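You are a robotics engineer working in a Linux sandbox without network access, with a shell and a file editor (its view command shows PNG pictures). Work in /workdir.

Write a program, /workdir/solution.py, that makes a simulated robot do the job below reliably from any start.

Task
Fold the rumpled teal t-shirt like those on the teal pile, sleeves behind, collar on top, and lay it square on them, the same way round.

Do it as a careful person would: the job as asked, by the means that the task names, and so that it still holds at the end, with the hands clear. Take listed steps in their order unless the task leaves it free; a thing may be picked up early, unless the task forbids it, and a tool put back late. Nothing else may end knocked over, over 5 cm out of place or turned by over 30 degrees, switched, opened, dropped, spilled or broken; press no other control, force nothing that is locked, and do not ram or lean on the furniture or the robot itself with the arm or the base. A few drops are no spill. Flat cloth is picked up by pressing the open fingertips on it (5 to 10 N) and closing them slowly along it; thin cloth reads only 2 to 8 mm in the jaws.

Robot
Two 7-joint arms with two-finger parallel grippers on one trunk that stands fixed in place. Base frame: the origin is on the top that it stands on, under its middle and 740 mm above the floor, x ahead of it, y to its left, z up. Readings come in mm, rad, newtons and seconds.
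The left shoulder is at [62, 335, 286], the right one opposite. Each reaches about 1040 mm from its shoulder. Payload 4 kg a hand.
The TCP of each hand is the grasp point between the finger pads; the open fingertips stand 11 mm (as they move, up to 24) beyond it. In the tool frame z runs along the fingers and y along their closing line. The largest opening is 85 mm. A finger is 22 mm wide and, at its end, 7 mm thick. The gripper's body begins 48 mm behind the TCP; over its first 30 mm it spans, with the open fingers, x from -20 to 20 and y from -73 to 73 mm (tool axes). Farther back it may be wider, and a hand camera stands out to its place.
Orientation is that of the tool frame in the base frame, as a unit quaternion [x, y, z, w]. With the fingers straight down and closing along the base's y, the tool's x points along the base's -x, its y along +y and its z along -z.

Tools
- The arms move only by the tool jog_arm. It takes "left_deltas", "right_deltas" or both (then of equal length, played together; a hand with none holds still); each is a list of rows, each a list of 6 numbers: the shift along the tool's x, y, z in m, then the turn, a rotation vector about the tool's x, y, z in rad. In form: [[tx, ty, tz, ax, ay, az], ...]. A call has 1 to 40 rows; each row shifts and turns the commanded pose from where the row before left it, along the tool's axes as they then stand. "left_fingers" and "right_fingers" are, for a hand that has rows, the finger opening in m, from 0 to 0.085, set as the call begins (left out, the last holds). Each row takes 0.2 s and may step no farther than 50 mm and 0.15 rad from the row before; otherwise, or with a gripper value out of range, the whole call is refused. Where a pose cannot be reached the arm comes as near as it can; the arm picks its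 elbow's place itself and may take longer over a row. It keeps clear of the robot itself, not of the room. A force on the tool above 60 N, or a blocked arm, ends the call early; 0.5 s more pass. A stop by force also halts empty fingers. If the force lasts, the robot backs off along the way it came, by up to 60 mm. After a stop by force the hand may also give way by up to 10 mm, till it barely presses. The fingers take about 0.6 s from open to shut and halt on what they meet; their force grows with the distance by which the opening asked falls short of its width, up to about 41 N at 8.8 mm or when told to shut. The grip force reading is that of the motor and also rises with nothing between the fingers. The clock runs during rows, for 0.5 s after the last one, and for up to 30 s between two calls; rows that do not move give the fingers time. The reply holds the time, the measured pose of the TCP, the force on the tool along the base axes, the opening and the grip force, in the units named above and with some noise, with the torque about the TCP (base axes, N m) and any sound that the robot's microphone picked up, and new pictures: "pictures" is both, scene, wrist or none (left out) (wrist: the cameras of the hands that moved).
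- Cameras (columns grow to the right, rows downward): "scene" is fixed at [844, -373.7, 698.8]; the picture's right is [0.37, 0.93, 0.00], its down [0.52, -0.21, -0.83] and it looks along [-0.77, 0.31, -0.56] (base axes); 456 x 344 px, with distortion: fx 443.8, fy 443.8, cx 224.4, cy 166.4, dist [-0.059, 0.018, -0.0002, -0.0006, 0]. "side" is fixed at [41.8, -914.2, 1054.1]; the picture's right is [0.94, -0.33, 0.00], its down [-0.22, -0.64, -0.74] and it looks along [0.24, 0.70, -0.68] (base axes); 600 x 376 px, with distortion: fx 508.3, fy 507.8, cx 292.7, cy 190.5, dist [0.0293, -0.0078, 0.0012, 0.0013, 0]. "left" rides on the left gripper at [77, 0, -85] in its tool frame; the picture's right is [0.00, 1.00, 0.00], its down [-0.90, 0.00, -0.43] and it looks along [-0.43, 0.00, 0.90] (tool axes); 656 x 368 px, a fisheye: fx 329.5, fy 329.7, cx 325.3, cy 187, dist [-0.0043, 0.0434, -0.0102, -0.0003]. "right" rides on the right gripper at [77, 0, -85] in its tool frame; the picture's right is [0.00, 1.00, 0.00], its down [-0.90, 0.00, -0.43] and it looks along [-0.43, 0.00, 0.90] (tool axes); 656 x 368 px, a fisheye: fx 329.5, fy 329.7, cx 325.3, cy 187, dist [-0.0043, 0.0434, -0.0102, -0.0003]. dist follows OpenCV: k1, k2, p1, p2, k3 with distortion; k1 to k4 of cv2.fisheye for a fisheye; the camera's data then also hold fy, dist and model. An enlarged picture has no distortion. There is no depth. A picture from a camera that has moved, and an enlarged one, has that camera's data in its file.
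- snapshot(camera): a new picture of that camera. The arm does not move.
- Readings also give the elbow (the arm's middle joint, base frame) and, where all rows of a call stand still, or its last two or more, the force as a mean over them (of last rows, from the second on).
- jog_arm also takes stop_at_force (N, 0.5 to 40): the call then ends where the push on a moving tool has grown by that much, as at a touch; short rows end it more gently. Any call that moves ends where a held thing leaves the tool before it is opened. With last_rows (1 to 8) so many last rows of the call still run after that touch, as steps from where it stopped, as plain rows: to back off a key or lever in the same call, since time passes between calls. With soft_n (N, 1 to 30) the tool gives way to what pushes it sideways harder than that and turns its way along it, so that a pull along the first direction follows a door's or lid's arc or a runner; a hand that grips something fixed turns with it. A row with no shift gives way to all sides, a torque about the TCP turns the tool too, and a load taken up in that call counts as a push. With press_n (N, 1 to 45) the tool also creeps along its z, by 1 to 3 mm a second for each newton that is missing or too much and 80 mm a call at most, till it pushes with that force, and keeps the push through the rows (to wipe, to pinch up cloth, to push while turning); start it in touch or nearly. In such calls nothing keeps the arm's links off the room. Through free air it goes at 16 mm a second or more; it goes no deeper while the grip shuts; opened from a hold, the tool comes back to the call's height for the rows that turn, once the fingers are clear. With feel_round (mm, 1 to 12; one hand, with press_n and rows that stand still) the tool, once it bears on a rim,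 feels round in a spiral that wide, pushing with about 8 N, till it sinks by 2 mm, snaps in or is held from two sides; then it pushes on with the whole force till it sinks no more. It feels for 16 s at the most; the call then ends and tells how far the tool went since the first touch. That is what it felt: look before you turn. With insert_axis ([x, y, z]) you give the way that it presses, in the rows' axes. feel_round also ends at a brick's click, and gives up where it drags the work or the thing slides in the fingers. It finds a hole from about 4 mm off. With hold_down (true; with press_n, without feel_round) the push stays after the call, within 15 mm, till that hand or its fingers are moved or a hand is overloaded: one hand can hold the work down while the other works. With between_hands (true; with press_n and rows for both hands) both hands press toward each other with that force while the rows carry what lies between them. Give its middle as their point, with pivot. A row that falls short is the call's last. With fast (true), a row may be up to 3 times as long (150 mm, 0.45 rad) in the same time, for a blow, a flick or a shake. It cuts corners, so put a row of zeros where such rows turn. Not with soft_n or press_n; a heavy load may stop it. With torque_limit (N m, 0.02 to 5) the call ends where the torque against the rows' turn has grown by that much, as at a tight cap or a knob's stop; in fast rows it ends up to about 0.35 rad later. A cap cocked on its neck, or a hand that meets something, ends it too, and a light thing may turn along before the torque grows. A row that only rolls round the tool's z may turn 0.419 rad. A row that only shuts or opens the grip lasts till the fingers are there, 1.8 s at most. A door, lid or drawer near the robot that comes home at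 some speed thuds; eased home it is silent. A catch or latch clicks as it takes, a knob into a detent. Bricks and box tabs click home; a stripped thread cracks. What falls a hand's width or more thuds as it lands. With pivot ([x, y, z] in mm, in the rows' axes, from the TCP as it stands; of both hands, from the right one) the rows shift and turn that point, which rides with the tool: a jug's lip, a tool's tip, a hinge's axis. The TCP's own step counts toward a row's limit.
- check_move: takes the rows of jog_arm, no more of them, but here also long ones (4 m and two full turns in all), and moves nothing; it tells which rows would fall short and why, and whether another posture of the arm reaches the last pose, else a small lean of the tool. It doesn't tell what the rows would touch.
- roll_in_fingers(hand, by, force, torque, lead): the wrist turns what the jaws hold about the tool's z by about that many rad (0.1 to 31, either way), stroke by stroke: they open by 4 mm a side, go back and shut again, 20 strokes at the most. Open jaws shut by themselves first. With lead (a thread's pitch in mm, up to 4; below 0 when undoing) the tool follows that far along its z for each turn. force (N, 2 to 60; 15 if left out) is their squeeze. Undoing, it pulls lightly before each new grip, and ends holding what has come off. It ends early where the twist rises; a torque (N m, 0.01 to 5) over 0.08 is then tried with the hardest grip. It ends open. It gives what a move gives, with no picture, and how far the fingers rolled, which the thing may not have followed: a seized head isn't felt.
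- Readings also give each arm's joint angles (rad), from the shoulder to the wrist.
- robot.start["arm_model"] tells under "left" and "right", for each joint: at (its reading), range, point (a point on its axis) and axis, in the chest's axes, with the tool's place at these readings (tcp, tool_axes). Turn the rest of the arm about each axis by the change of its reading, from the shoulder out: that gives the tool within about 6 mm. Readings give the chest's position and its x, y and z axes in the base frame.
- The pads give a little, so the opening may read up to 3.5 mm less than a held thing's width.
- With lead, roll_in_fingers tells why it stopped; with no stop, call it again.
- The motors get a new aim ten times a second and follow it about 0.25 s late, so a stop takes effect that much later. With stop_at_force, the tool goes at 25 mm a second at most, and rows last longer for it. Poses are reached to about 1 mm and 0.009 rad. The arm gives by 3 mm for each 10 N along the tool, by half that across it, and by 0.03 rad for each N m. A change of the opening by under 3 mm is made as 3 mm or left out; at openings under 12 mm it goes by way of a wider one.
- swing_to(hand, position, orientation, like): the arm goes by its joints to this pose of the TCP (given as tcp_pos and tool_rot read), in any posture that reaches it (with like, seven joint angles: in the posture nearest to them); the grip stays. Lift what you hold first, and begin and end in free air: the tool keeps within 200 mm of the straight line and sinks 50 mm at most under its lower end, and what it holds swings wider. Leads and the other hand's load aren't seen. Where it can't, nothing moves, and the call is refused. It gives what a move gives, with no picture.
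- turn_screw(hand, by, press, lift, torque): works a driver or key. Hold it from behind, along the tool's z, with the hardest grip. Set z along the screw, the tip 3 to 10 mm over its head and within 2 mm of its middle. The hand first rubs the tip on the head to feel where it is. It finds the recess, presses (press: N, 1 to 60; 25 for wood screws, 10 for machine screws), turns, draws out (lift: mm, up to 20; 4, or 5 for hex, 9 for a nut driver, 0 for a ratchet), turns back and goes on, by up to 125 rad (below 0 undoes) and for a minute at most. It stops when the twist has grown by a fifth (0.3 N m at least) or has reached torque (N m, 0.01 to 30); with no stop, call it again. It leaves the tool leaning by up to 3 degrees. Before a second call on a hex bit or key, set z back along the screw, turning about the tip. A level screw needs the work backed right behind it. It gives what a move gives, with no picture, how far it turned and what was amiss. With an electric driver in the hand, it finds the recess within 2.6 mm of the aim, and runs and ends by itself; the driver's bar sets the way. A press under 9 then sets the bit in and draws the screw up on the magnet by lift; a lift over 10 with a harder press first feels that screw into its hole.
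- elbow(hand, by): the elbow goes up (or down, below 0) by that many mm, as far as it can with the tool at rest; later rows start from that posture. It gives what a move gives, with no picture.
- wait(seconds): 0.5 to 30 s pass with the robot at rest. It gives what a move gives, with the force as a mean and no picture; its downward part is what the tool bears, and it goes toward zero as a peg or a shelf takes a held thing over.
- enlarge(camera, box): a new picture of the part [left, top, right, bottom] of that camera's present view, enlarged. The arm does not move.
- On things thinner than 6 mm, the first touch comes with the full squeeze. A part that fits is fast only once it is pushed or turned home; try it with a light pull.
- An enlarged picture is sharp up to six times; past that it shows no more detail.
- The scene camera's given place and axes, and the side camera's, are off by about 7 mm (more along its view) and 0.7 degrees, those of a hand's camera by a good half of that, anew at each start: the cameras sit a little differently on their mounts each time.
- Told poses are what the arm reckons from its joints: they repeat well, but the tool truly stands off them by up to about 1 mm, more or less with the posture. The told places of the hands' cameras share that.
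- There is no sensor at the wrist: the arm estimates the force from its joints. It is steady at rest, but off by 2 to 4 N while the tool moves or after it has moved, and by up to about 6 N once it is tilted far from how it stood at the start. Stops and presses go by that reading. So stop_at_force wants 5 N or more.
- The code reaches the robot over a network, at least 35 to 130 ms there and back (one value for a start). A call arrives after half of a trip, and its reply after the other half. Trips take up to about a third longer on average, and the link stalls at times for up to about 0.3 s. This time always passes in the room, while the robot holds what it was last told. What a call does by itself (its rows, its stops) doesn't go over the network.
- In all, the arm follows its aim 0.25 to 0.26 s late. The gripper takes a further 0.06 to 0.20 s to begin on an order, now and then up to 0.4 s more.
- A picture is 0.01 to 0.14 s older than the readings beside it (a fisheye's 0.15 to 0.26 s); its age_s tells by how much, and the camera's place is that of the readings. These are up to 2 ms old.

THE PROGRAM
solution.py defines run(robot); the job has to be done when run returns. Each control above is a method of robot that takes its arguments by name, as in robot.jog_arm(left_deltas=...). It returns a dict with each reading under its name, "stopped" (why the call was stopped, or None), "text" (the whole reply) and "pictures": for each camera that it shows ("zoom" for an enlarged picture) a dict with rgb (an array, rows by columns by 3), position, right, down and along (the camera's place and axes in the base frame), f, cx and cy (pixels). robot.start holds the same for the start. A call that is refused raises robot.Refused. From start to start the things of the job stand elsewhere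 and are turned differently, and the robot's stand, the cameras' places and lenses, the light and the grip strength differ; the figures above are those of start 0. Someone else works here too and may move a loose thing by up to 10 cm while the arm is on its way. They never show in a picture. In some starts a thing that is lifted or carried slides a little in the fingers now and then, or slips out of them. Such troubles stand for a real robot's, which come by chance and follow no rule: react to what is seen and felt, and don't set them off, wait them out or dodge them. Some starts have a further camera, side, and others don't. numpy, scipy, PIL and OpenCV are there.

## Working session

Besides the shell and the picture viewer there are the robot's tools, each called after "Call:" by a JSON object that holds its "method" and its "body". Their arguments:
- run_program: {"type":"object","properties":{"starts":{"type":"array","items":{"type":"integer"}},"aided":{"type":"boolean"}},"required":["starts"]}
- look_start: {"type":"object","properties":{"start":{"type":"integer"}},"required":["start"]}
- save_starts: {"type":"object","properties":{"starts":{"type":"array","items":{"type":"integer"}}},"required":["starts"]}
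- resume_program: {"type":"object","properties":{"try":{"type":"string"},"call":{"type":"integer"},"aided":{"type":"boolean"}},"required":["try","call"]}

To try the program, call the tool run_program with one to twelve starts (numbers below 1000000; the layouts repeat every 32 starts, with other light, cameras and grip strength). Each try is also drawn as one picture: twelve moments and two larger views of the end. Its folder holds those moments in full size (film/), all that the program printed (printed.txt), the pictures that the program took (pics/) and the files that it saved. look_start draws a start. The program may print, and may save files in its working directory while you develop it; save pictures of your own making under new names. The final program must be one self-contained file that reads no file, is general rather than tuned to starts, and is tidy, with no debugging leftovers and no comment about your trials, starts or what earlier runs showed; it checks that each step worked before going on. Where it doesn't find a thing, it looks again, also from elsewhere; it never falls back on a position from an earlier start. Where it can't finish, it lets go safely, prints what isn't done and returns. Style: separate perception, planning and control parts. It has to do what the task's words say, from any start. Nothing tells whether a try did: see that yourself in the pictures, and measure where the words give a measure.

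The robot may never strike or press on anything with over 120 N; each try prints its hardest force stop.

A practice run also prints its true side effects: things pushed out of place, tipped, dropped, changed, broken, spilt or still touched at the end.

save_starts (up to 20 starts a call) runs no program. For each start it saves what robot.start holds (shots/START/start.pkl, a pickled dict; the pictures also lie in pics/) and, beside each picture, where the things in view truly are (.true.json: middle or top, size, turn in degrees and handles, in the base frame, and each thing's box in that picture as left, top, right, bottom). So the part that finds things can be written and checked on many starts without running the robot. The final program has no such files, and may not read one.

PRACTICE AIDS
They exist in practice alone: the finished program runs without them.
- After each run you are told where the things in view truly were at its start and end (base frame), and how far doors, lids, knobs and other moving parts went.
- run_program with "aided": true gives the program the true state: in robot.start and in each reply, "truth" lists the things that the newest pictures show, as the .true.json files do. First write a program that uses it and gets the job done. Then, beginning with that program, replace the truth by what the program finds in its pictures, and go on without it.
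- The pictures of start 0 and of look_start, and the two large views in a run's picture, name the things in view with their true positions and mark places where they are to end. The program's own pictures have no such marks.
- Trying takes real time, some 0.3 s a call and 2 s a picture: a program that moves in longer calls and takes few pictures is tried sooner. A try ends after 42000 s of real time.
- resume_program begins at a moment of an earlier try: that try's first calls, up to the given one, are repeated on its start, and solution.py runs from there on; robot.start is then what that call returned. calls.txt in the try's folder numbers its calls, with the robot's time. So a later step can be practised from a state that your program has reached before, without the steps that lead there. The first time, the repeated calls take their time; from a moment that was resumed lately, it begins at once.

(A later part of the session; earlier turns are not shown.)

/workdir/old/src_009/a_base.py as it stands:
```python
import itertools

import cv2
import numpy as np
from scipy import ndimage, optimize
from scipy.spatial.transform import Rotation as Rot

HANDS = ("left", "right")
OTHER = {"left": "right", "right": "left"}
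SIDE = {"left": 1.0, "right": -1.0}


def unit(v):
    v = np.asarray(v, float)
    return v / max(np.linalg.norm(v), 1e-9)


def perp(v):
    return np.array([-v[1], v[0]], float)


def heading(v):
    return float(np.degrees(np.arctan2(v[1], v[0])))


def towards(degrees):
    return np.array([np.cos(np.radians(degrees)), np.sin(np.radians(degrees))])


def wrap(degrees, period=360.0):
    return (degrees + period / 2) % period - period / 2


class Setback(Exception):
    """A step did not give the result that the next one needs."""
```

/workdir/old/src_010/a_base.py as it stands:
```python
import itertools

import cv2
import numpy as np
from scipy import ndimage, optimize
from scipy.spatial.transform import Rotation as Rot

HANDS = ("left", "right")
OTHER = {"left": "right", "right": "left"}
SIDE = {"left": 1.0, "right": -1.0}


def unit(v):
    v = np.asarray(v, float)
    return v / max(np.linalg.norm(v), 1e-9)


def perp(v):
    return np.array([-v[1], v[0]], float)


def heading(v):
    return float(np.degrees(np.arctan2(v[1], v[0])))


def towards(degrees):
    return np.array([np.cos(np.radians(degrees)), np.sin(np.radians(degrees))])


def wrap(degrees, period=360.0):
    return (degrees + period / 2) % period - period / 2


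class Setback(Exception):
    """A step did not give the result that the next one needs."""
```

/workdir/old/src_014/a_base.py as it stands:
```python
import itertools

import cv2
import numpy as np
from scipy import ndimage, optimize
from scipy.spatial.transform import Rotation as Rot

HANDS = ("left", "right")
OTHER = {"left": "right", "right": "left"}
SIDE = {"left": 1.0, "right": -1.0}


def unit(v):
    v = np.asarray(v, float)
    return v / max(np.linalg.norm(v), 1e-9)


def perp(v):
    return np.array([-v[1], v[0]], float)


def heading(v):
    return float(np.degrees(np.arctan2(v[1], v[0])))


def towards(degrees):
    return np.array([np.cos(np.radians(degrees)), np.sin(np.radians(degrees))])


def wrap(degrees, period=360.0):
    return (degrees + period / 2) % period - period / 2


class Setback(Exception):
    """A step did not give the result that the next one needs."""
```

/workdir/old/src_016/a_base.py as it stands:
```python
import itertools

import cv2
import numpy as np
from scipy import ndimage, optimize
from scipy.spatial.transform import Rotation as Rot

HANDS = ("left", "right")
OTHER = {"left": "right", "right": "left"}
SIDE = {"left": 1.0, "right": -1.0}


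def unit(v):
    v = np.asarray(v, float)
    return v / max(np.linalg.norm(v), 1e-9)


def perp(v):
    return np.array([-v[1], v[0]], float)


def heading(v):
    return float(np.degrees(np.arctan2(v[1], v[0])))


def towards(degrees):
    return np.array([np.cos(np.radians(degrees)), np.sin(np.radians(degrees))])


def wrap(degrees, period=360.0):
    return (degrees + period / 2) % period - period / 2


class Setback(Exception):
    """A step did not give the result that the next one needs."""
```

View /workdir/v/a.jpg

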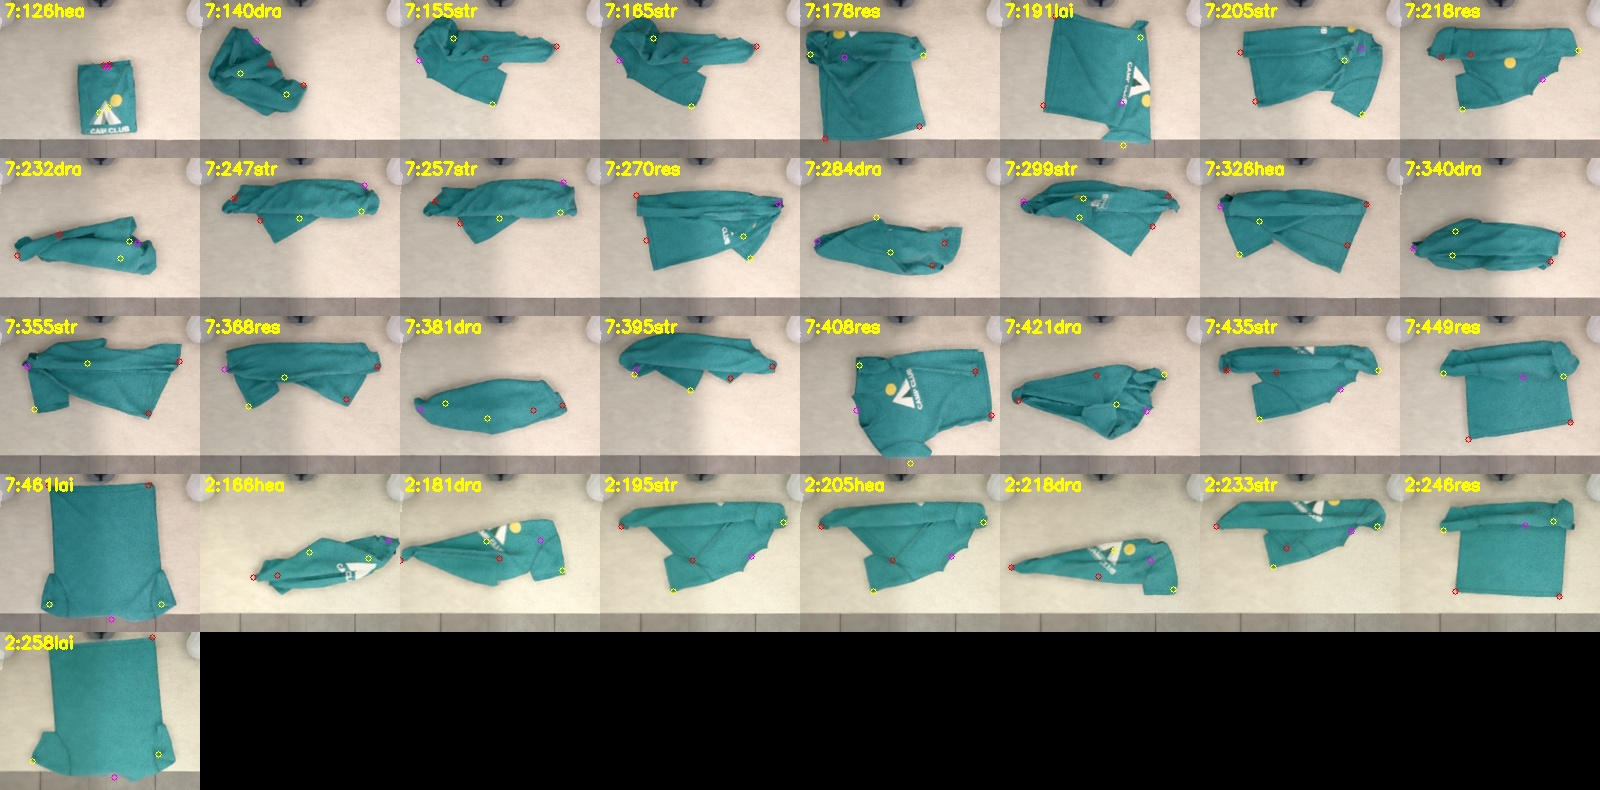

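```bash
cd /workdir && wc -l src/*.py && cat mk.sh && cat src/a_base.py
```

```text
   42 src/a_base.py
  290 src/b_perc.py
  282 src/c_plan.py
  240 src/d_control.py
  309 src/e_job.py
   89 src/lib0.py
   50 src/z_debug.py
 1302 total
#!/bin/bash
cd /workdir; cat src/a_base.py src/b_perc.py src/c_plan.py src/d_control.py "$@" src/z_debug.py > solution.py; python3 -c "import solution"; date
import itertools
from collections import namedtuple

import cv2
import numpy as np
from scipy import ndimage, optimize
from scipy.spatial.transform import Rotation as Rot

HANDS = ("left", "right")
OTHER = {"left": "right", "right": "left"}
SIDE = {"left": 1.0, "right": -1.0}


def unit(v):
    v = np.asarray(v, float)
    return v / max(np.linalg.norm(v), 1e-9)


def perp(v):
    return np.array([-v[1], v[0]], float)


def heading(v):
    return float(np.degrees(np.arctan2(v[1], v[0])))


def towards(degrees):
    return np.array([np.cos(np.radians(degrees)), np.sin(np.radians(degrees))])


def wrap(degrees, period=360.0):
    return (degrees + period / 2) % period - period / 2


class Setback(Exception):
    """A step did not give the result that the next one needs."""


class Miss(Setback):
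    """A pinch caught too little; the cloth still lies as it did."""
```

```bash
cd /workdir && cat src/e_job.py
```

```text
# ---------------------------------------------------------------------- job

ATTEMPTS, PATIENCE_S = 4, 1200.0
STRICT, LENIENT = 1.0, 1.6
PILE_LEANS = (30, 60)


class Job:
    """Spreads the shirt face down, folds its sides in and its top over, and stacks it."""

    def __init__(self, robot):
        self.reach = Reach(robot.start)
        self.arms = Arms(robot, self.reach)
        self.eyes, self.fingers = Eyes(robot, self.arms), Fingers(self.arms)

    def peek(self, half=210):  #D
        self.arms.robot.peek((tip_of(self.arms.aim["left"]) + tip_of(self.arms.aim["right"])) / 2 - (0, 0, half / 2 - 70), half)  #D

    # ---- spreading

    def draw_out(self, shirt):
        """Takes a heap by one tip and trails it."""
        hands = ("left",) if shirt.centre[1] > 200 else ("right",)
        for grasp, hand in itertools.product(heap_grasps(shirt, self.eyes.edge), hands):
            if self.reach.allows(hand, self.reach.stance(hand, grasp, 0, 90)):
                self.arms.move({OTHER[hand]: lookout(OTHER[hand], 560)}, **QUICK)
                self.fingers.pinch({hand: grasp})
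                return self.trail(hand)
        raise Setback("the shirt lies out of reach")

    def trail(self, hand):
        """Hangs the shirt from one hand and lays it in a line, so that its farthest end trails."""
        def stop(y, z, yaw=60):
            return {hand: pose((300, -SIDE[hand] * y), z, -SIDE[hand] * yaw)}

        self.fingers.carry(raised(self.arms.poses([hand]), 120), stop(100, 500), stop(290, 640),
                           fast=True, step=70, settle=2)
        self.fingers.carry(stop(260, 540), stop(-270, 45, 30), fast=True, step=60)
        self.fingers.let_go([hand])

    def stretch_out(self, shirt, ends, aside=0.0):
        """Lifts the shirt by two tips, draws them taut and drags it down onto the table."""
        arms, carry, edge = self.arms, self.fingers.carry, self.eyes.edge
        self.fingers.pinch(by_hand([edge_grasp(end, outward_at(shirt, end)) for end in ends]))
        span = max(arms.span()[1] - 10, 200.0)
        carry(raised(arms.poses(), 80), abreast((380, 0), 440, span, 30), settle=1, fast=True, step=70)
        carry(abreast((380, 0), 440, 570, 30), stop_at_force=6.0)
        span = arms.span()[1] - 20
        y = aside * np.clip(270 - span / 2, 0, 90)
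        log('span', span + 20)  #D
        way = ((edge + 45, 420), (edge + 40, 270), (160, 175))
        carry(*[abreast((x, y), z, span, 30) for x, z in way], abreast((185, y), 55, span - 50, 30))
        self.fingers.let_go(HANDS)

    def lift_by_hem(self, grasps):
        """Hangs the shirt from both hem corners, square in front of the robot; returns their span."""
        left, right = (grasps[h].spot for h in HANDS)
        middle, span, turn = (left + right) / 2, np.linalg.norm(left - right) + 14, wrap(heading(left - right) - 90)
        log('hem span', span, 'turn', turn)  #D
        self.fingers.pinch(grasps, prefer={h: turn - SIDE[h] * 90 for h in HANDS}, swivel=30)
        self.fingers.carry(raised(self.arms.poses(), 40),
                           *[abreast(middle + t * ((400, 0) - middle), 100 + 420 * t, span, 90, turn * (1 - t))
                             for t in (0.25, 0.5, 0.75, 1)], settle=1)
        return span

    def lay_by_hem(self, grasps):
        """Draws the hanging shirt over the table's edge, hem first."""
        span, edge = self.lift_by_hem(grasps), self.eyes.edge
        way = ((edge + 60, 500, 0), (edge + 50, 290, 0), (edge - 130, 200, 0), (180, 90, -15), (102, 37, -30))
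        self.fingers.carry(*[abreast((x, 0), z, span, 90, lean=(lean, 0)) for x, z, lean in way])
        self.fingers.let_go(HANDS, 28, {h: (-35, 0, 0) for h in HANDS})

    def turn_by_hem(self, grasps):
        """Lays the shirt crosswise, half way to facing the other way."""
        span, x = self.lift_by_hem(grasps), self.eyes.edge - 184
        self.fingers.carry(*[abreast((380, -130 * t), 500, span, 90, -90 * t) for t in (0.25, 0.5, 0.75, 1)],
                           *[abreast((x, y), z, span, 90, -90) for y, z in ((-90, 290), (90, 90), (150, 34))])
        self.fingers.let_go(HANDS, 28, {h: (0, 25, 0) for h in HANDS})

    def spread(self, shirt, slack):
        """Works until the shirt lies open, face down and hem toward the robot; returns it and its layout."""
        edge, state, face_up = self.eyes.edge, "heap", True
        hem_places = {"stretched": (edge - 60, 0), "restretched": (edge - 150, 60), "turned": (edge - 184, 160)}
        for _ in range(14):
            on_table = shirt.points[shirt.points[:, 0] < edge - 15]
            hem = find_hem(shirt, hem_places[state]) if state in hem_places else None
            log('STATE', state, 'area', shirt.area, 'misfit %.1f' % fit_pattern(shirt, edge)[1], fit_pattern(shirt, edge)[0], 'hem', hem, 'print', shirt.printed.sum() * 4)  #D
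            if state == "laid":
                layout, misfit = fit_pattern(shirt, edge)
                face_up = not shirt.shows_print()
                if face_up and misfit < 3.2 * slack:
                    return shirt, layout
            try:
                self.arms.get_ready()
                if hem is not None:
                    grasps = hem_grasps(shirt, hem)
                    left, right = grasps[::-1] if face_up else grasps
                    if unit(left.spot - right.spot)[1] > -0.4:
                        self.lay_by_hem({"left": left, "right": right})
                        state = "laid"
                    else:
                        self.turn_by_hem(by_hand(grasps))
                        state, face_up = "turned", False
                elif state in ("drawn", "laid"):
                    self.stretch_out(shirt, [farthest(on_table, (0, way)) for way in (1, -1)])
                    state = "stretched"
                elif state == "stretched":
                    trailing = farthest(on_table, (1, 0))
                    end = max((farthest(on_table, (-0.5, way)) for way in (1, -1)),
                              key=lambda tip: np.linalg.norm(tip - trailing))
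                    self.stretch_out(shirt, [trailing, end], np.sign(end[1] - trailing[1]))
                    state = "restretched"
                else:
                    self.draw_out(shirt)
                    state, face_up = "drawn", True
            except Miss:
                pass
            except Setback as setback:
                log('SETBACK', setback)  #D
                self.recover()
                state = "heap"
            shirt = self.eyes.look()
        raise Setback("the shirt could not be spread")

    def recover(self):
        """Lays whatever is still held in the middle of the table and brings the arms back."""
        arms, holding = self.arms, self.fingers.holding()[:1]
        free = [h for h in HANDS if h not in holding]
        self.fingers.let_go(free)
        for hand in sorted(free, key=lambda h: -SIDE[h] * arms.aim[h][1]):
            arms.swing(hand, lookout(hand, 560))
        for hand in holding:
            arms.move(raised(arms.poses([hand]), max(350 - arms.aim[hand][2], 0)))
            arms.swing(hand, pose((320, 0), 420, 0))
            try:
                self.trail(hand)
            except Setback:
                self.fingers.let_go([hand])
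        arms.get_ready()

    def clear_pile(self):
        """Takes the shirt back to the table if it lies on the pile."""
        eyes = self.eyes
        for _ in range(3):
            top = eyes.view_pile()
            log('CLEAR', top, top.height)  #D
            if top.height < eyes.pile.height + 6 and top.patch.area < 1.15 * eyes.pile.patch.area:
                eyes.pile = top
                return
            self.arms.move({"right": lookout("right", 560)}, **QUICK)
            try:
                self.fingers.pinch_top("left", top.patch.centre - 50 * top.along, top.height)
                self.trail("left")
            except Setback:
                self.recover()

    # ---- folding

    def fold_side(self, hand, shirt, layout):
        """Folds that hand's side over the back; returns the shirt as it then lies."""
        arms, side = self.arms, SIDE[hand]
        out, crease = side * layout.across, self.eyes.pile.width / 2 - 15
        for _ in range(4):
            edges = flap_edges(shirt, layout, hand, crease, self.eyes.edge)
            log('FLAP', hand, edges)  #D
            if not edges:
                return shirt
            arms.get_ready()
            arms.move({hand: pose((420, side * 250), 300, 0), OTHER[hand]: pose((220, 0), 280, 0)}, **QUICK)
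            try:
                self.fingers.pinch({h: edge_grasp(edge, out, 24) for h, edge in edges.items()},
                                   prefer=dict.fromkeys(HANDS, 0), swivel=15)
                paths = {}
                for h, edge in edges.items():
                    start, radius = arms.aim[h], (edge - layout.origin) @ out - crease - 24
                    end = self.reach.placed(h, edge - (2 * radius + 16) * out, 16, start[3])
                    paths[h] = arc(start, end, 0.7 * radius)
                self.fingers.carry(*[dict(zip(paths, stop)) for stop in zip(*paths.values())])
                self.fingers.let_go(edges, 28, dict.fromkeys(edges, (*(-25 * out), 2)))
            except Miss:
                pass
            arms.move({hand: pose((400, side * 200), 300, 0), OTHER[hand]: pose((200, -side * 60), 300, 0)}, **QUICK)
            shirt = self.eyes.look()
        raise Setback("a side could not be folded in")

    def fold_over(self, shirt, layout):
        """Takes the strip by both sides below the shoulders and turns its upper half over onto the lower one."""
        arms, strip = self.arms, strip_axis(shirt, layout)
        brink = strip.run_to(self.eyes.edge - 14)
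        held = min(strip.length - 62, brink - strip.width / 2 * abs(strip.across[0]))
        radius = held - strip.length / 2 + 2
        log('STRIP', shirt.box(), 'fill', shirt.fill(), 'held', held, 'radius', radius, strip)  #D
        arms.get_ready()
        self.fingers.pinch_sides(shirt, strip.place(0, held), strip.angle, 34, 4.0, ONE_HALF)
        span = arms.span()[1] + 6
        lead = (12, 20, 28)[VARIANT % 3]

        def stop(a, lean=52):
            return self.reach.flanking(strip.place(0, brink + radius * np.cos(a)), 22 + 0.8 * radius * np.sin(a),
                                       span, strip.angle, (lean, lean), np.degrees(a) + lead * np.sin(a))

        self.fingers.carry(raised(arms.poses(), 15), *map(stop, np.radians(np.arange(0, 181, 20))), step=40)
        if VARIANT // 3 % 2:
            self.fingers.carry(stop(np.pi, 32))
            self.fingers.let_go(HANDS, 24, {h: (*(30 * SIDE[h] * strip.across), 25) for h in HANDS})
        else:
            self.fingers.let_go(HANDS, 28, {h: (*(45 * SIDE[h] * strip.across), 14) for h in HANDS})
        arms.get_ready(swing=True)

    # ---- stacking

    def stack(self, shirt):
        """Carries the packet by both sides near its collar and draws it onto the pile."""
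        arms, carry, packet, pile = self.arms, self.fingers.carry, shirt.box(), self.eyes.pile
        arms.get_ready()
        self.fingers.pinch_sides(shirt, packet.place(0, packet.length - 175), packet.angle, 44, 8.0, BOTH_HALVES)
        middle, span = arms.span()
        goal = pile.place(*packet.local(middle) + (-3, 1 + (pile.length - packet.length) / 2))

        def stop(place, over, angle=pile.angle - 1.5, spread=(4, -4)[VARIANT // 6]):
            return self.reach.flanking(np.asarray(place), pile.height + over, span + spread, angle, PILE_LEANS)

        lane = self.eyes.edge - 100
        carry(raised(arms.poses(), 25), stop(middle + (20, 0), 100 - pile.height, packet.angle),
              stop((lane, middle[1]), 203), step=35)
        carry(stop((lane, goal[1] - 80), 203), stop(goal + 135 * pile.along, 203), step=35, settle=2)
        way = ((125, 158), (75, 108), (38, 58), (22, 31))
        carry(*[stop(goal + ahead * pile.along, over) for ahead, over in way], stop(goal, 24, spread=(14, 2)[VARIANT // 6]), step=25)
        self.fingers.let_go(HANDS, 27, {h: (*(45 * SIDE[h] * pile.across), 14) for h in HANDS}, rise=50)

    def pat(self):
        """Pats the two sides of the stacked shirt flat and draws the hands back."""
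        arms, pile = self.arms, self.eyes.pile

        def stop(along, over, span=pile.width - 60):
            return self.reach.flanking(pile.place(0, along), pile.height + over, span, pile.angle, PILE_LEANS, 90)

        arms.move(stop(150, 90, pile.width), fingers=70)
        arms.move(*[stop(along, over) for along in (150, 115, 80) for over in (68, 23, 17, 17, 68)], step=25)
        arms.move({"left": shifted(arms.aim["left"], z=60),
                   "right": self.reach.placed("right", pile.centre + (60, -220), pile.height + 140, 45, (0, 55))})
        arms.move({"right": self.reach.placed("right", (400, 0), 300, 0, (0, 30))}, **QUICK)
        arms.swing("right", parked("right"))
        arms.swing("left", over_pile(pile.centre[1]))

    # ---- the whole job

    def insist(self, step, shirt, height):
        """Repeats a step, with a fresh look, for as long as only its pinch misses."""
        while True:
            try:
                return step(shirt)
            except Miss:
                shirt = self.eyes.look(height)

    def fold_and_stack(self, slack):
        eyes = self.eyes
        shirt, layout = self.spread(eyes.look(), slack)
        shirt = self.fold_side("left", shirt, layout)
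        shirt = self.fold_side("right", shirt, recentred(shirt, layout, "right"))
        check_strip(shirt, eyes.pile, slack)
        self.insist(lambda strip: self.fold_over(strip, layout), shirt, FLAT_HEIGHT)
        eyes.pile = eyes.view_pile()
        shirt = eyes.look(PACKET_HEIGHT)
        log('PACKET', shirt.box(), 'fill', shirt.fill(), 'held', shirt.emblem() is not None and shirt.box().local(shirt.emblem()))  #D
        check_packet(shirt, eyes.pile, slack)
        self.insist(self.stack, shirt, PACKET_HEIGHT)
        self.pat()
        top = eyes.view_pile()
        log('FINAL', top, 'fill', top.patch.fill(), 'off', top.centre - eyes.pile.centre)  #D
        check_stacked(top, eyes.pile, slack)

    def work(self):
        """Starts afresh after a setback; the last attempt is judged less strictly."""
        self.eyes.survey()
        for attempt in range(ATTEMPTS):
            last = attempt == ATTEMPTS - 1 or self.arms.state["time_s"] > PATIENCE_S
            try:
                if attempt:
                    self.recover()
                    self.clear_pile()
                return self.fold_and_stack(LENIENT if last else STRICT)
            except Setback as setback:
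                log('SETBACK', setback)  #D
                if last:
                    raise


def dry(job):  #D
    def poly(*pts):  #D
        m = np.zeros(MAP_POINTS.shape[:2], np.uint8); pts = np.array(pts + tuple((x, -y) for x, y in pts[::-1]))  #D
        cv2.fillPoly(m, [np.int32((pts - MAP_ORIGIN)[:, ::-1] / CELL)], 1); return Patch(m > 0, m < 0)  #D
    lay = Layout((50, 0), 0, 348, 482); job.eyes.look()  #D
    sh = poly((270, 270), (330, 270)); job.stretch_out(sh, [farthest(sh.points, (0, w)) for w in (1, -1)]); job.eyes.look()  #D
    sh = poly((150, 174), (440, 174)); job.turn_by_hem(by_hand(hem_grasps(sh, find_hem(sh, (420, 0))))); job.eyes.look()  #D
    job.fold_over(poly((50, 92), (496, 92)), lay); job.eyes.look()  #D
    job.stack(poly((220, 98), (460, 98))); job.pat(); job.eyes.above(job.eyes.pile.centre[1]); job.eyes.above(job.eyes.pile.centre[1] - 130); job.eyes.above(job.eyes.pile.centre[1]); job.recover(); job.arms.move({'right': lookout('right', 560)}, **QUICK); job.fingers.pinch_top('left', job.eyes.pile.centre - (50, 0), 78); job.trail('left')  #D


DRY = False  #D
def run(robot):
    global VARIANT; VARIANT = which(robot)  #D
    job = Job(robot)
    if RESUME: return resumed(job)  #D
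    try:
        job.work()
    except Setback as setback:
        job.recover()
        print(f"Not done: the teal t-shirt does not lie neatly folded on its pile ({setback}).")
```

```bash
cd /workdir && cat src/b_perc.py
```

```text
# --------------------------------------------------------------- perception

CELL = 2.0
MAP_X, MAP_Y = np.arange(-160.0, 660.0, CELL), np.arange(-660.0, 1060.0, CELL)
MAP_ORIGIN = np.array([MAP_X[0], MAP_Y[0]])
MAP_POINTS = np.stack(np.meshgrid(MAP_X, MAP_Y, indexing="ij"), -1)

HEM_WIDTH, SHIRT_LENGTH = 348.0, 482.0
FLAT_HEIGHT, PACKET_HEIGHT = 4.0, 16.0
# Half of the t-shirt's pattern: (across from the middle, along from the hem), in mm.
PATTERN_EDGES = ([(0, 0), (174, 0), (174, 260)], [(158, 434), (70, 473), (56, 482), (0, 471)])


def project(picture, points):
    """Pixel places of base-frame points in a hand camera's picture."""
    offset = np.asarray(points, float) - picture["position"]
    x, y, z = (offset @ picture[axis] for axis in ("right", "down", "along"))
    radius = np.hypot(x, y) + 1e-9
    angle = np.minimum(np.arctan2(radius, z), 1.5)
    scale = angle * np.polyval([*picture["dist"][::-1], 1.0], angle ** 2) / radius
    return np.stack([picture["cx"] + picture["f"] * x * scale, picture["cy"] + picture["fy"] * y * scale], -1)


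def camera_axes(picture):
    return np.array([picture["right"], picture["down"], picture["along"]])


def remounted(picture, error):
    """The picture with its camera shifted and turned in the camera's own axes."""
    axes = camera_axes(picture)
    right, down, along = Rot.from_rotvec(error[3:]).as_matrix().T @ axes
    return dict(picture, position=picture["position"] + error[:3] @ axes, right=right, down=down, along=along)


def finger_mask(shape):
    """Where the wide-open fingers hide the view of a hand's camera."""
    mask = np.zeros(shape[:2], np.uint8)
    finger = np.array([[0.225, 0.62], [0.325, 0.62], [0.345, 0.78], [0.29, 1.0], [0.0, 1.0], [0.02, 0.85], [0.13, 0.8]])
    for corners in (finger, finger * [-1, 1] + [0.98, 0]):
        cv2.fillPoly(mask, [np.int32(corners * [shape[1], shape[0]])], 1)
    return mask


def top_view(picture, height, points=MAP_POINTS):
    """The picture laid out on a level plane at that height, and where it is valid."""
    pixels = project(picture, np.dstack([points, np.full(points.shape[:2], height)])).astype(np.float32)
    rgb = cv2.remap(picture["rgb"], pixels, None, cv2.INTER_LINEAR)
    seen = cv2.remap(1 - finger_mask(picture["rgb"].shape), pixels, None, cv2.INTER_NEAREST)
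    return rgb, seen > 0


def grain(rgb):
    """The fine texture of a top view, free of the light's level."""
    level = np.log(rgb.astype(np.float32).sum(-1) + 30.0)
    return cv2.GaussianBlur(level, (0, 0), 1.2) - cv2.GaussianBlur(level, (0, 0), 5.0)


def grain_matches(first, second, half=18, search=14):
    """Pairs of map places at which two textures show the same patch of bare table."""
    pairs, margin = [], half + search
    for i in range(margin, first.shape[0] - margin, 24):
        for j in range(margin, first.shape[1] - margin, 24):
            patch, twin = (g[i - half:i + half + 1, j - half:j + half + 1] for g in (first, second))
            if not (0.004 < np.abs(patch).max() < 0.07 and 0.004 < np.abs(twin).max() < 0.07):
                continue
            window = np.clip(second[i - margin:i + margin + 1, j - margin:j + margin + 1], -0.07, 0.07)
            score = cv2.matchTemplate(window, patch, cv2.TM_CCOEFF_NORMED)
            a, b = np.unravel_index(score.argmax(), score.shape)
            if score[a, b] > 0.55 and 0 < a < 2 * search and 0 < b < 2 * search:
                fine = [(s[2] - s[0]) / (4 * s[1] - 2 * s[0] - 2 * s[2] + 1e-9)
                        for s in (score[a - 1:a + 2, b], score[a, b - 1:b + 2])]
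                pairs.append((MAP_POINTS[i, j], MAP_POINTS[i, j] + CELL * (np.array([a, b]) - search + fine)))
    return np.array(pairs).reshape(-1, 2, 2)


def calibrate(views, table_edge):
    """Mounting errors of the hand cameras that make all views of the table top agree."""
    textures = [grain(top_view(picture, 0.0)[0]) for _, picture in views]
    for texture in textures:
        texture[MAP_X > table_edge - 10] = 1.0
    sightings = []
    for a, b in itertools.combinations(range(len(views)), 2):
        pairs = grain_matches(textures[a], textures[b])
        if len(pairs):
            sightings.append([(n, (np.c_[spots, np.zeros(len(spots))] - views[n][1]["position"])
                               @ camera_axes(views[n][1]).T) for n, spots in ((a, pairs[:, 0]), (b, pairs[:, 1]))])
    usual = np.array([4.0, 4.0, 4.0, 0.007, 0.007, 0.007])

    def errors(x):
        return dict(zip(HANDS, x.reshape(2, 6) * usual))

    def misfit(x):
        cameras = [remounted(picture, errors(x)[hand]) for hand, picture in views]

        def landing(n, rays):
            rays, origin = rays @ camera_axes(cameras[n]), cameras[n]["position"]
            return origin[:2] - rays[:, :2] * origin[2] / rays[:, 2:]

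        return np.concatenate([x] + [(landing(*one) - landing(*two)).ravel() for one, two in sightings])

    return errors(optimize.least_squares(misfit, np.zeros(12), loss="soft_l1").x)


def find_table_edge(pictures):
    """The x of the table's front edge: a drop in brightness that runs across the whole view."""
    edges = []
    for picture in pictures:
        rgb, seen = top_view(picture, 0.0)
        drop = -ndimage.gaussian_filter(np.log(rgb[..., 0] + 10.0), 2.5, order=(1, 0))
        drop[~ndimage.binary_erosion(seen, iterations=8)] = 0.0
        profile = np.percentile(drop[:, np.abs(MAP_Y) < 380], 40, axis=1)
        if profile.max() > 0.01:
            edges.append(MAP_X[profile.argmax()])
    return float(np.mean(edges)) if edges else None


def tealness(rgb):
    """About 0.5 on the cloth and below 0 on the table, whatever the brightness."""
    r, g, b = np.moveaxis(rgb.astype(np.float32), -1, 0)
    cyan = np.minimum(g, 1.15 * b) - 3 * np.maximum(b - 1.35 * g, 0) - 3 * np.maximum(0.68 * g - b, 0)
    return (cyan - r) / (g + r + 20.0)


class Layout:
    """A rectangle on the table, with its origin amid one end and `along` toward the other."""

    def __init__(self, origin, angle, width=0.0, length=0.0):
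        self.origin, self.angle, self.width, self.length = np.asarray(origin, float), wrap(angle), width, length
        self.along = towards(angle)
        self.across = perp(self.along)
        self.centre = self.place(0, length / 2)

    def place(self, across, along):
        return self.origin + np.multiply.outer(across, self.across) + np.multiply.outer(along, self.along)

    def local(self, points):
        return (points - self.origin) @ np.array([self.across, self.along]).T

    def run_to(self, x):
        """How far along the middle line that x is reached."""
        return (x - self.origin[0]) / self.along[0]

    def __repr__(self): return '<o %s c %s ang %.1f w %.0f len %.0f>' % (self.origin.round(), self.centre.round(), self.angle, self.width, self.length)  #D


class Patch:
    """One connected piece of teal cloth as seen from above."""

    def __init__(self, mask, printed):
        self.mask = mask
        self.points = MAP_POINTS[mask]
        self.printed = mask & printed
        self.area = len(self.points) * CELL ** 2
        self.centre = self.points.mean(0)
        contours, _ = cv2.findContours(mask.astype(np.uint8), cv2.RETR_EXTERNAL, cv2.CHAIN_APPROX_NONE)
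        rough = max(contours, key=len)[:, 0, ::-1] * CELL + MAP_ORIGIN
        rough = ndimage.gaussian_filter1d(rough, 1.0, axis=0, mode="wrap")
        if cv2.contourArea(np.float32(rough), oriented=True) < 0:
            rough = rough[::-1]
        run = np.r_[0, np.cumsum(np.linalg.norm(np.diff(rough, axis=0), axis=1))]
        self.outline = np.stack([np.interp(np.arange(0, run[-1], CELL), run, c) for c in rough.T], -1)
        inner, outer = ndimage.distance_transform_edt(mask), ndimage.distance_transform_edt(~mask)
        self._depth = CELL * np.where(mask, inner - 0.5, 0.5 - outer)

    def depth(self, points):
        """How far inside the outline the points lie; below 0 outside."""
        cells = (np.atleast_2d(points) - MAP_ORIGIN).T / CELL
        return ndimage.map_coordinates(self._depth, cells, order=1, mode="nearest")

    def shows_print(self):
        return self.printed.sum() * CELL ** 2 > 1000

    def emblem(self):
        """The middle of the largest white part of the print, or None."""
        if not self.shows_print():
            return None
        labels, _ = ndimage.label(self.printed)
        return MAP_POINTS[labels == np.bincount(labels[self.printed]).argmax()].mean(0)

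    def box(self):
        """The smallest rectangle round it, headed within 45 degrees of x."""
        axes = Layout((0, 0), wrap(cv2.minAreaRect(np.float32(self.outline))[2], 90.0))
        local = axes.local(self.outline)
        low, high = local.min(0) - CELL / 2, local.max(0) + CELL / 2
        return Layout(axes.place((low[0] + high[0]) / 2, low[1]), axes.angle, *(high - low))

    def fill(self):
        """How much of its rectangle it covers."""
        box = self.box()
        return self.area / (box.width * box.length)


def find_patches(pictures, height, zone=True):
    """All pieces of teal cloth in that zone of the map, the largest first."""
    teal, weight, bright = 0.0, 1e-6, 0.0
    for picture in pictures:
        rgb, seen = top_view(picture, height)
        offset = np.linalg.norm(MAP_POINTS - picture["position"][:2], axis=-1) / (picture["position"][2] - height)
        trust = seen * np.exp(-np.minimum(12.0 * offset ** 2, 9.0))
        teal, weight = teal + trust * tealness(rgb), weight + trust
        bright = bright + trust * (rgb / (np.percentile(picture["rgb"], 80, axis=(0, 1)) + 1.0)).min(-1)
    cloth = ndimage.binary_opening(teal / weight > 0.13) & zone
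    labels, count = ndimage.label(ndimage.binary_fill_holes(cloth))
    printed = ~cloth & (bright / weight > 0.55)
    sizes = np.bincount(labels.ravel())
    patches = [Patch(labels == n, printed) for n in range(1, count + 1) if sizes[n] * CELL ** 2 > 8000]
    return sorted(patches, key=lambda patch: -patch.area)


def find_tips(patch, reach=30.0):
    """Convex corners of the outline as (index, turn in degrees), the sharpest first."""
    line, k = patch.outline, int(reach / CELL)
    before, after = line - np.roll(line, k, 0), np.roll(line, -k, 0) - line
    turn = wrap(np.degrees(np.arctan2(after[:, 1], after[:, 0]) - np.arctan2(before[:, 1], before[:, 0])))
    peaks = np.flatnonzero((turn == ndimage.maximum_filter1d(turn, 2 * k + 1, mode="wrap")) & (turn > 35))
    return sorted(((int(i), turn[i]) for i in peaks), key=lambda tip: -tip[1])


def find_hem(patch, near=None):
    """The hem's two corners, counter-clockwise: a straight edge of its width between square corners."""
    line, best, lowest = patch.outline, None, 1.0
    for (i, _), (j, _) in itertools.permutations(find_tips(patch), 2):
        edge = np.roll(line, -i, 0)[:(j - i) % len(line) + 1]
        width, along = np.linalg.norm(line[j] - line[i]), unit(line[j] - line[i])
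        sides = [unit(line[(n + way * int(90 / CELL)) % len(line)] - line[n]) for n, way in ((i, -1), (j, 1))]
        slants = [wrap(heading(side) - heading(along) - 90.0) for side in sides]
        flaws = [max(width - HEM_WIDTH, (HEM_WIDTH - 20 - width) / 4, 0) / 20,
                 np.abs((edge - line[i]) @ perp(along)).max() / 40, slants[0] / 45, slants[1] / 45]
        flaw = np.linalg.norm(flaws)
        flaw = np.hypot(0.8 * flaw, np.linalg.norm((line[i] + line[j]) / 2 - near) / 250)
        if flaw < lowest:
            best, lowest = (line[i], line[j]), flaw
    return best


def fit_pattern(patch, table_edge):
    """The layout, from hem to collar, of a shirt that lies open along x, and its mean misfit."""
    half = np.vstack([np.linspace(a, b, int(np.linalg.norm(np.subtract(a, b)) / 12) + 1, endpoint=False)
                      for edge in PATTERN_EDGES for a, b in zip(edge, edge[1:])])
    marks = np.vstack([half, half * [-1, 1]])

    def layout(x):
        return Layout(x[:2] - 0.52 * SHIRT_LENGTH * towards(x[2]), x[2], HEM_WIDTH + x[3], SHIRT_LENGTH + x[4])

    def gaps(x):
        shape = layout(x)
        spots = shape.place(marks[:, 0] * shape.width / HEM_WIDTH, marks[:, 1] * shape.length / SHIRT_LENGTH)
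        spots[:, 0] = np.minimum(spots[:, 0], table_edge + 16.0)
        return np.r_[patch.depth(spots) * np.where(np.abs(marks[:, 0]) > 170, 1.0, 0.4), 0.3 * x[3:]]

    limit = np.array([np.inf, np.inf, 40.0, 40.0, 60.0])
    fits = [optimize.least_squares(gaps, np.r_[patch.centre, angle, 0, 0], loss="soft_l1", f_scale=4.0,
                                   bounds=(-limit, limit), max_nfev=40) for angle in (-8, 0, 8)]
    best = min(fits, key=lambda fit: fit.cost)
    return layout(best.x), np.abs(best.fun[:-2]).mean()


def find_pile(picture, height=50.0):
    """The teal cloth beside the working place, or None."""
    piles = [patch for patch in find_patches([picture], height) if patch.centre[1] > 370]
    return piles[0] if piles else None


def print_height(pictures, centre):
    """The height at which two views of the print round that place agree best."""
    points = MAP_POINTS[np.abs(MAP_X - centre[0] - 30) < 60][:, np.abs(MAP_Y - centre[1]) < 75]

    def likeness(height):
        return np.corrcoef([top_view(picture, height, points)[0][..., 0].ravel() for picture in pictures])[0, 1]

    return max(np.arange(0.0, 200.0), key=likeness)


def crease_area(picture, patch, height):
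    """The area of sharp shadows on the plain cloth, away from its outline and its print."""
    rgb, _ = top_view(picture, height)
    near_print = ndimage.binary_dilation(ndimage.binary_closing(patch.printed, iterations=12), iterations=5)
    plain = ndimage.binary_erosion(patch.mask & (tealness(rgb) > 0.2), iterations=4) & ~near_print
    slope = ndimage.gaussian_gradient_magnitude(np.log(rgb[..., 1:].sum(-1) + 10.0), 1.0)
    return np.count_nonzero(plain & (slope > 0.05)) * CELL ** 2


class Pile(Layout):
    """The rectangle of a pile, with the height, outline and creases of its top."""

    def __init__(self, patch, height, creases):
        box = patch.box()
        super().__init__(box.origin, box.angle, box.width, box.length)
        self.patch, self.height, self.creases = patch, height, creases
```

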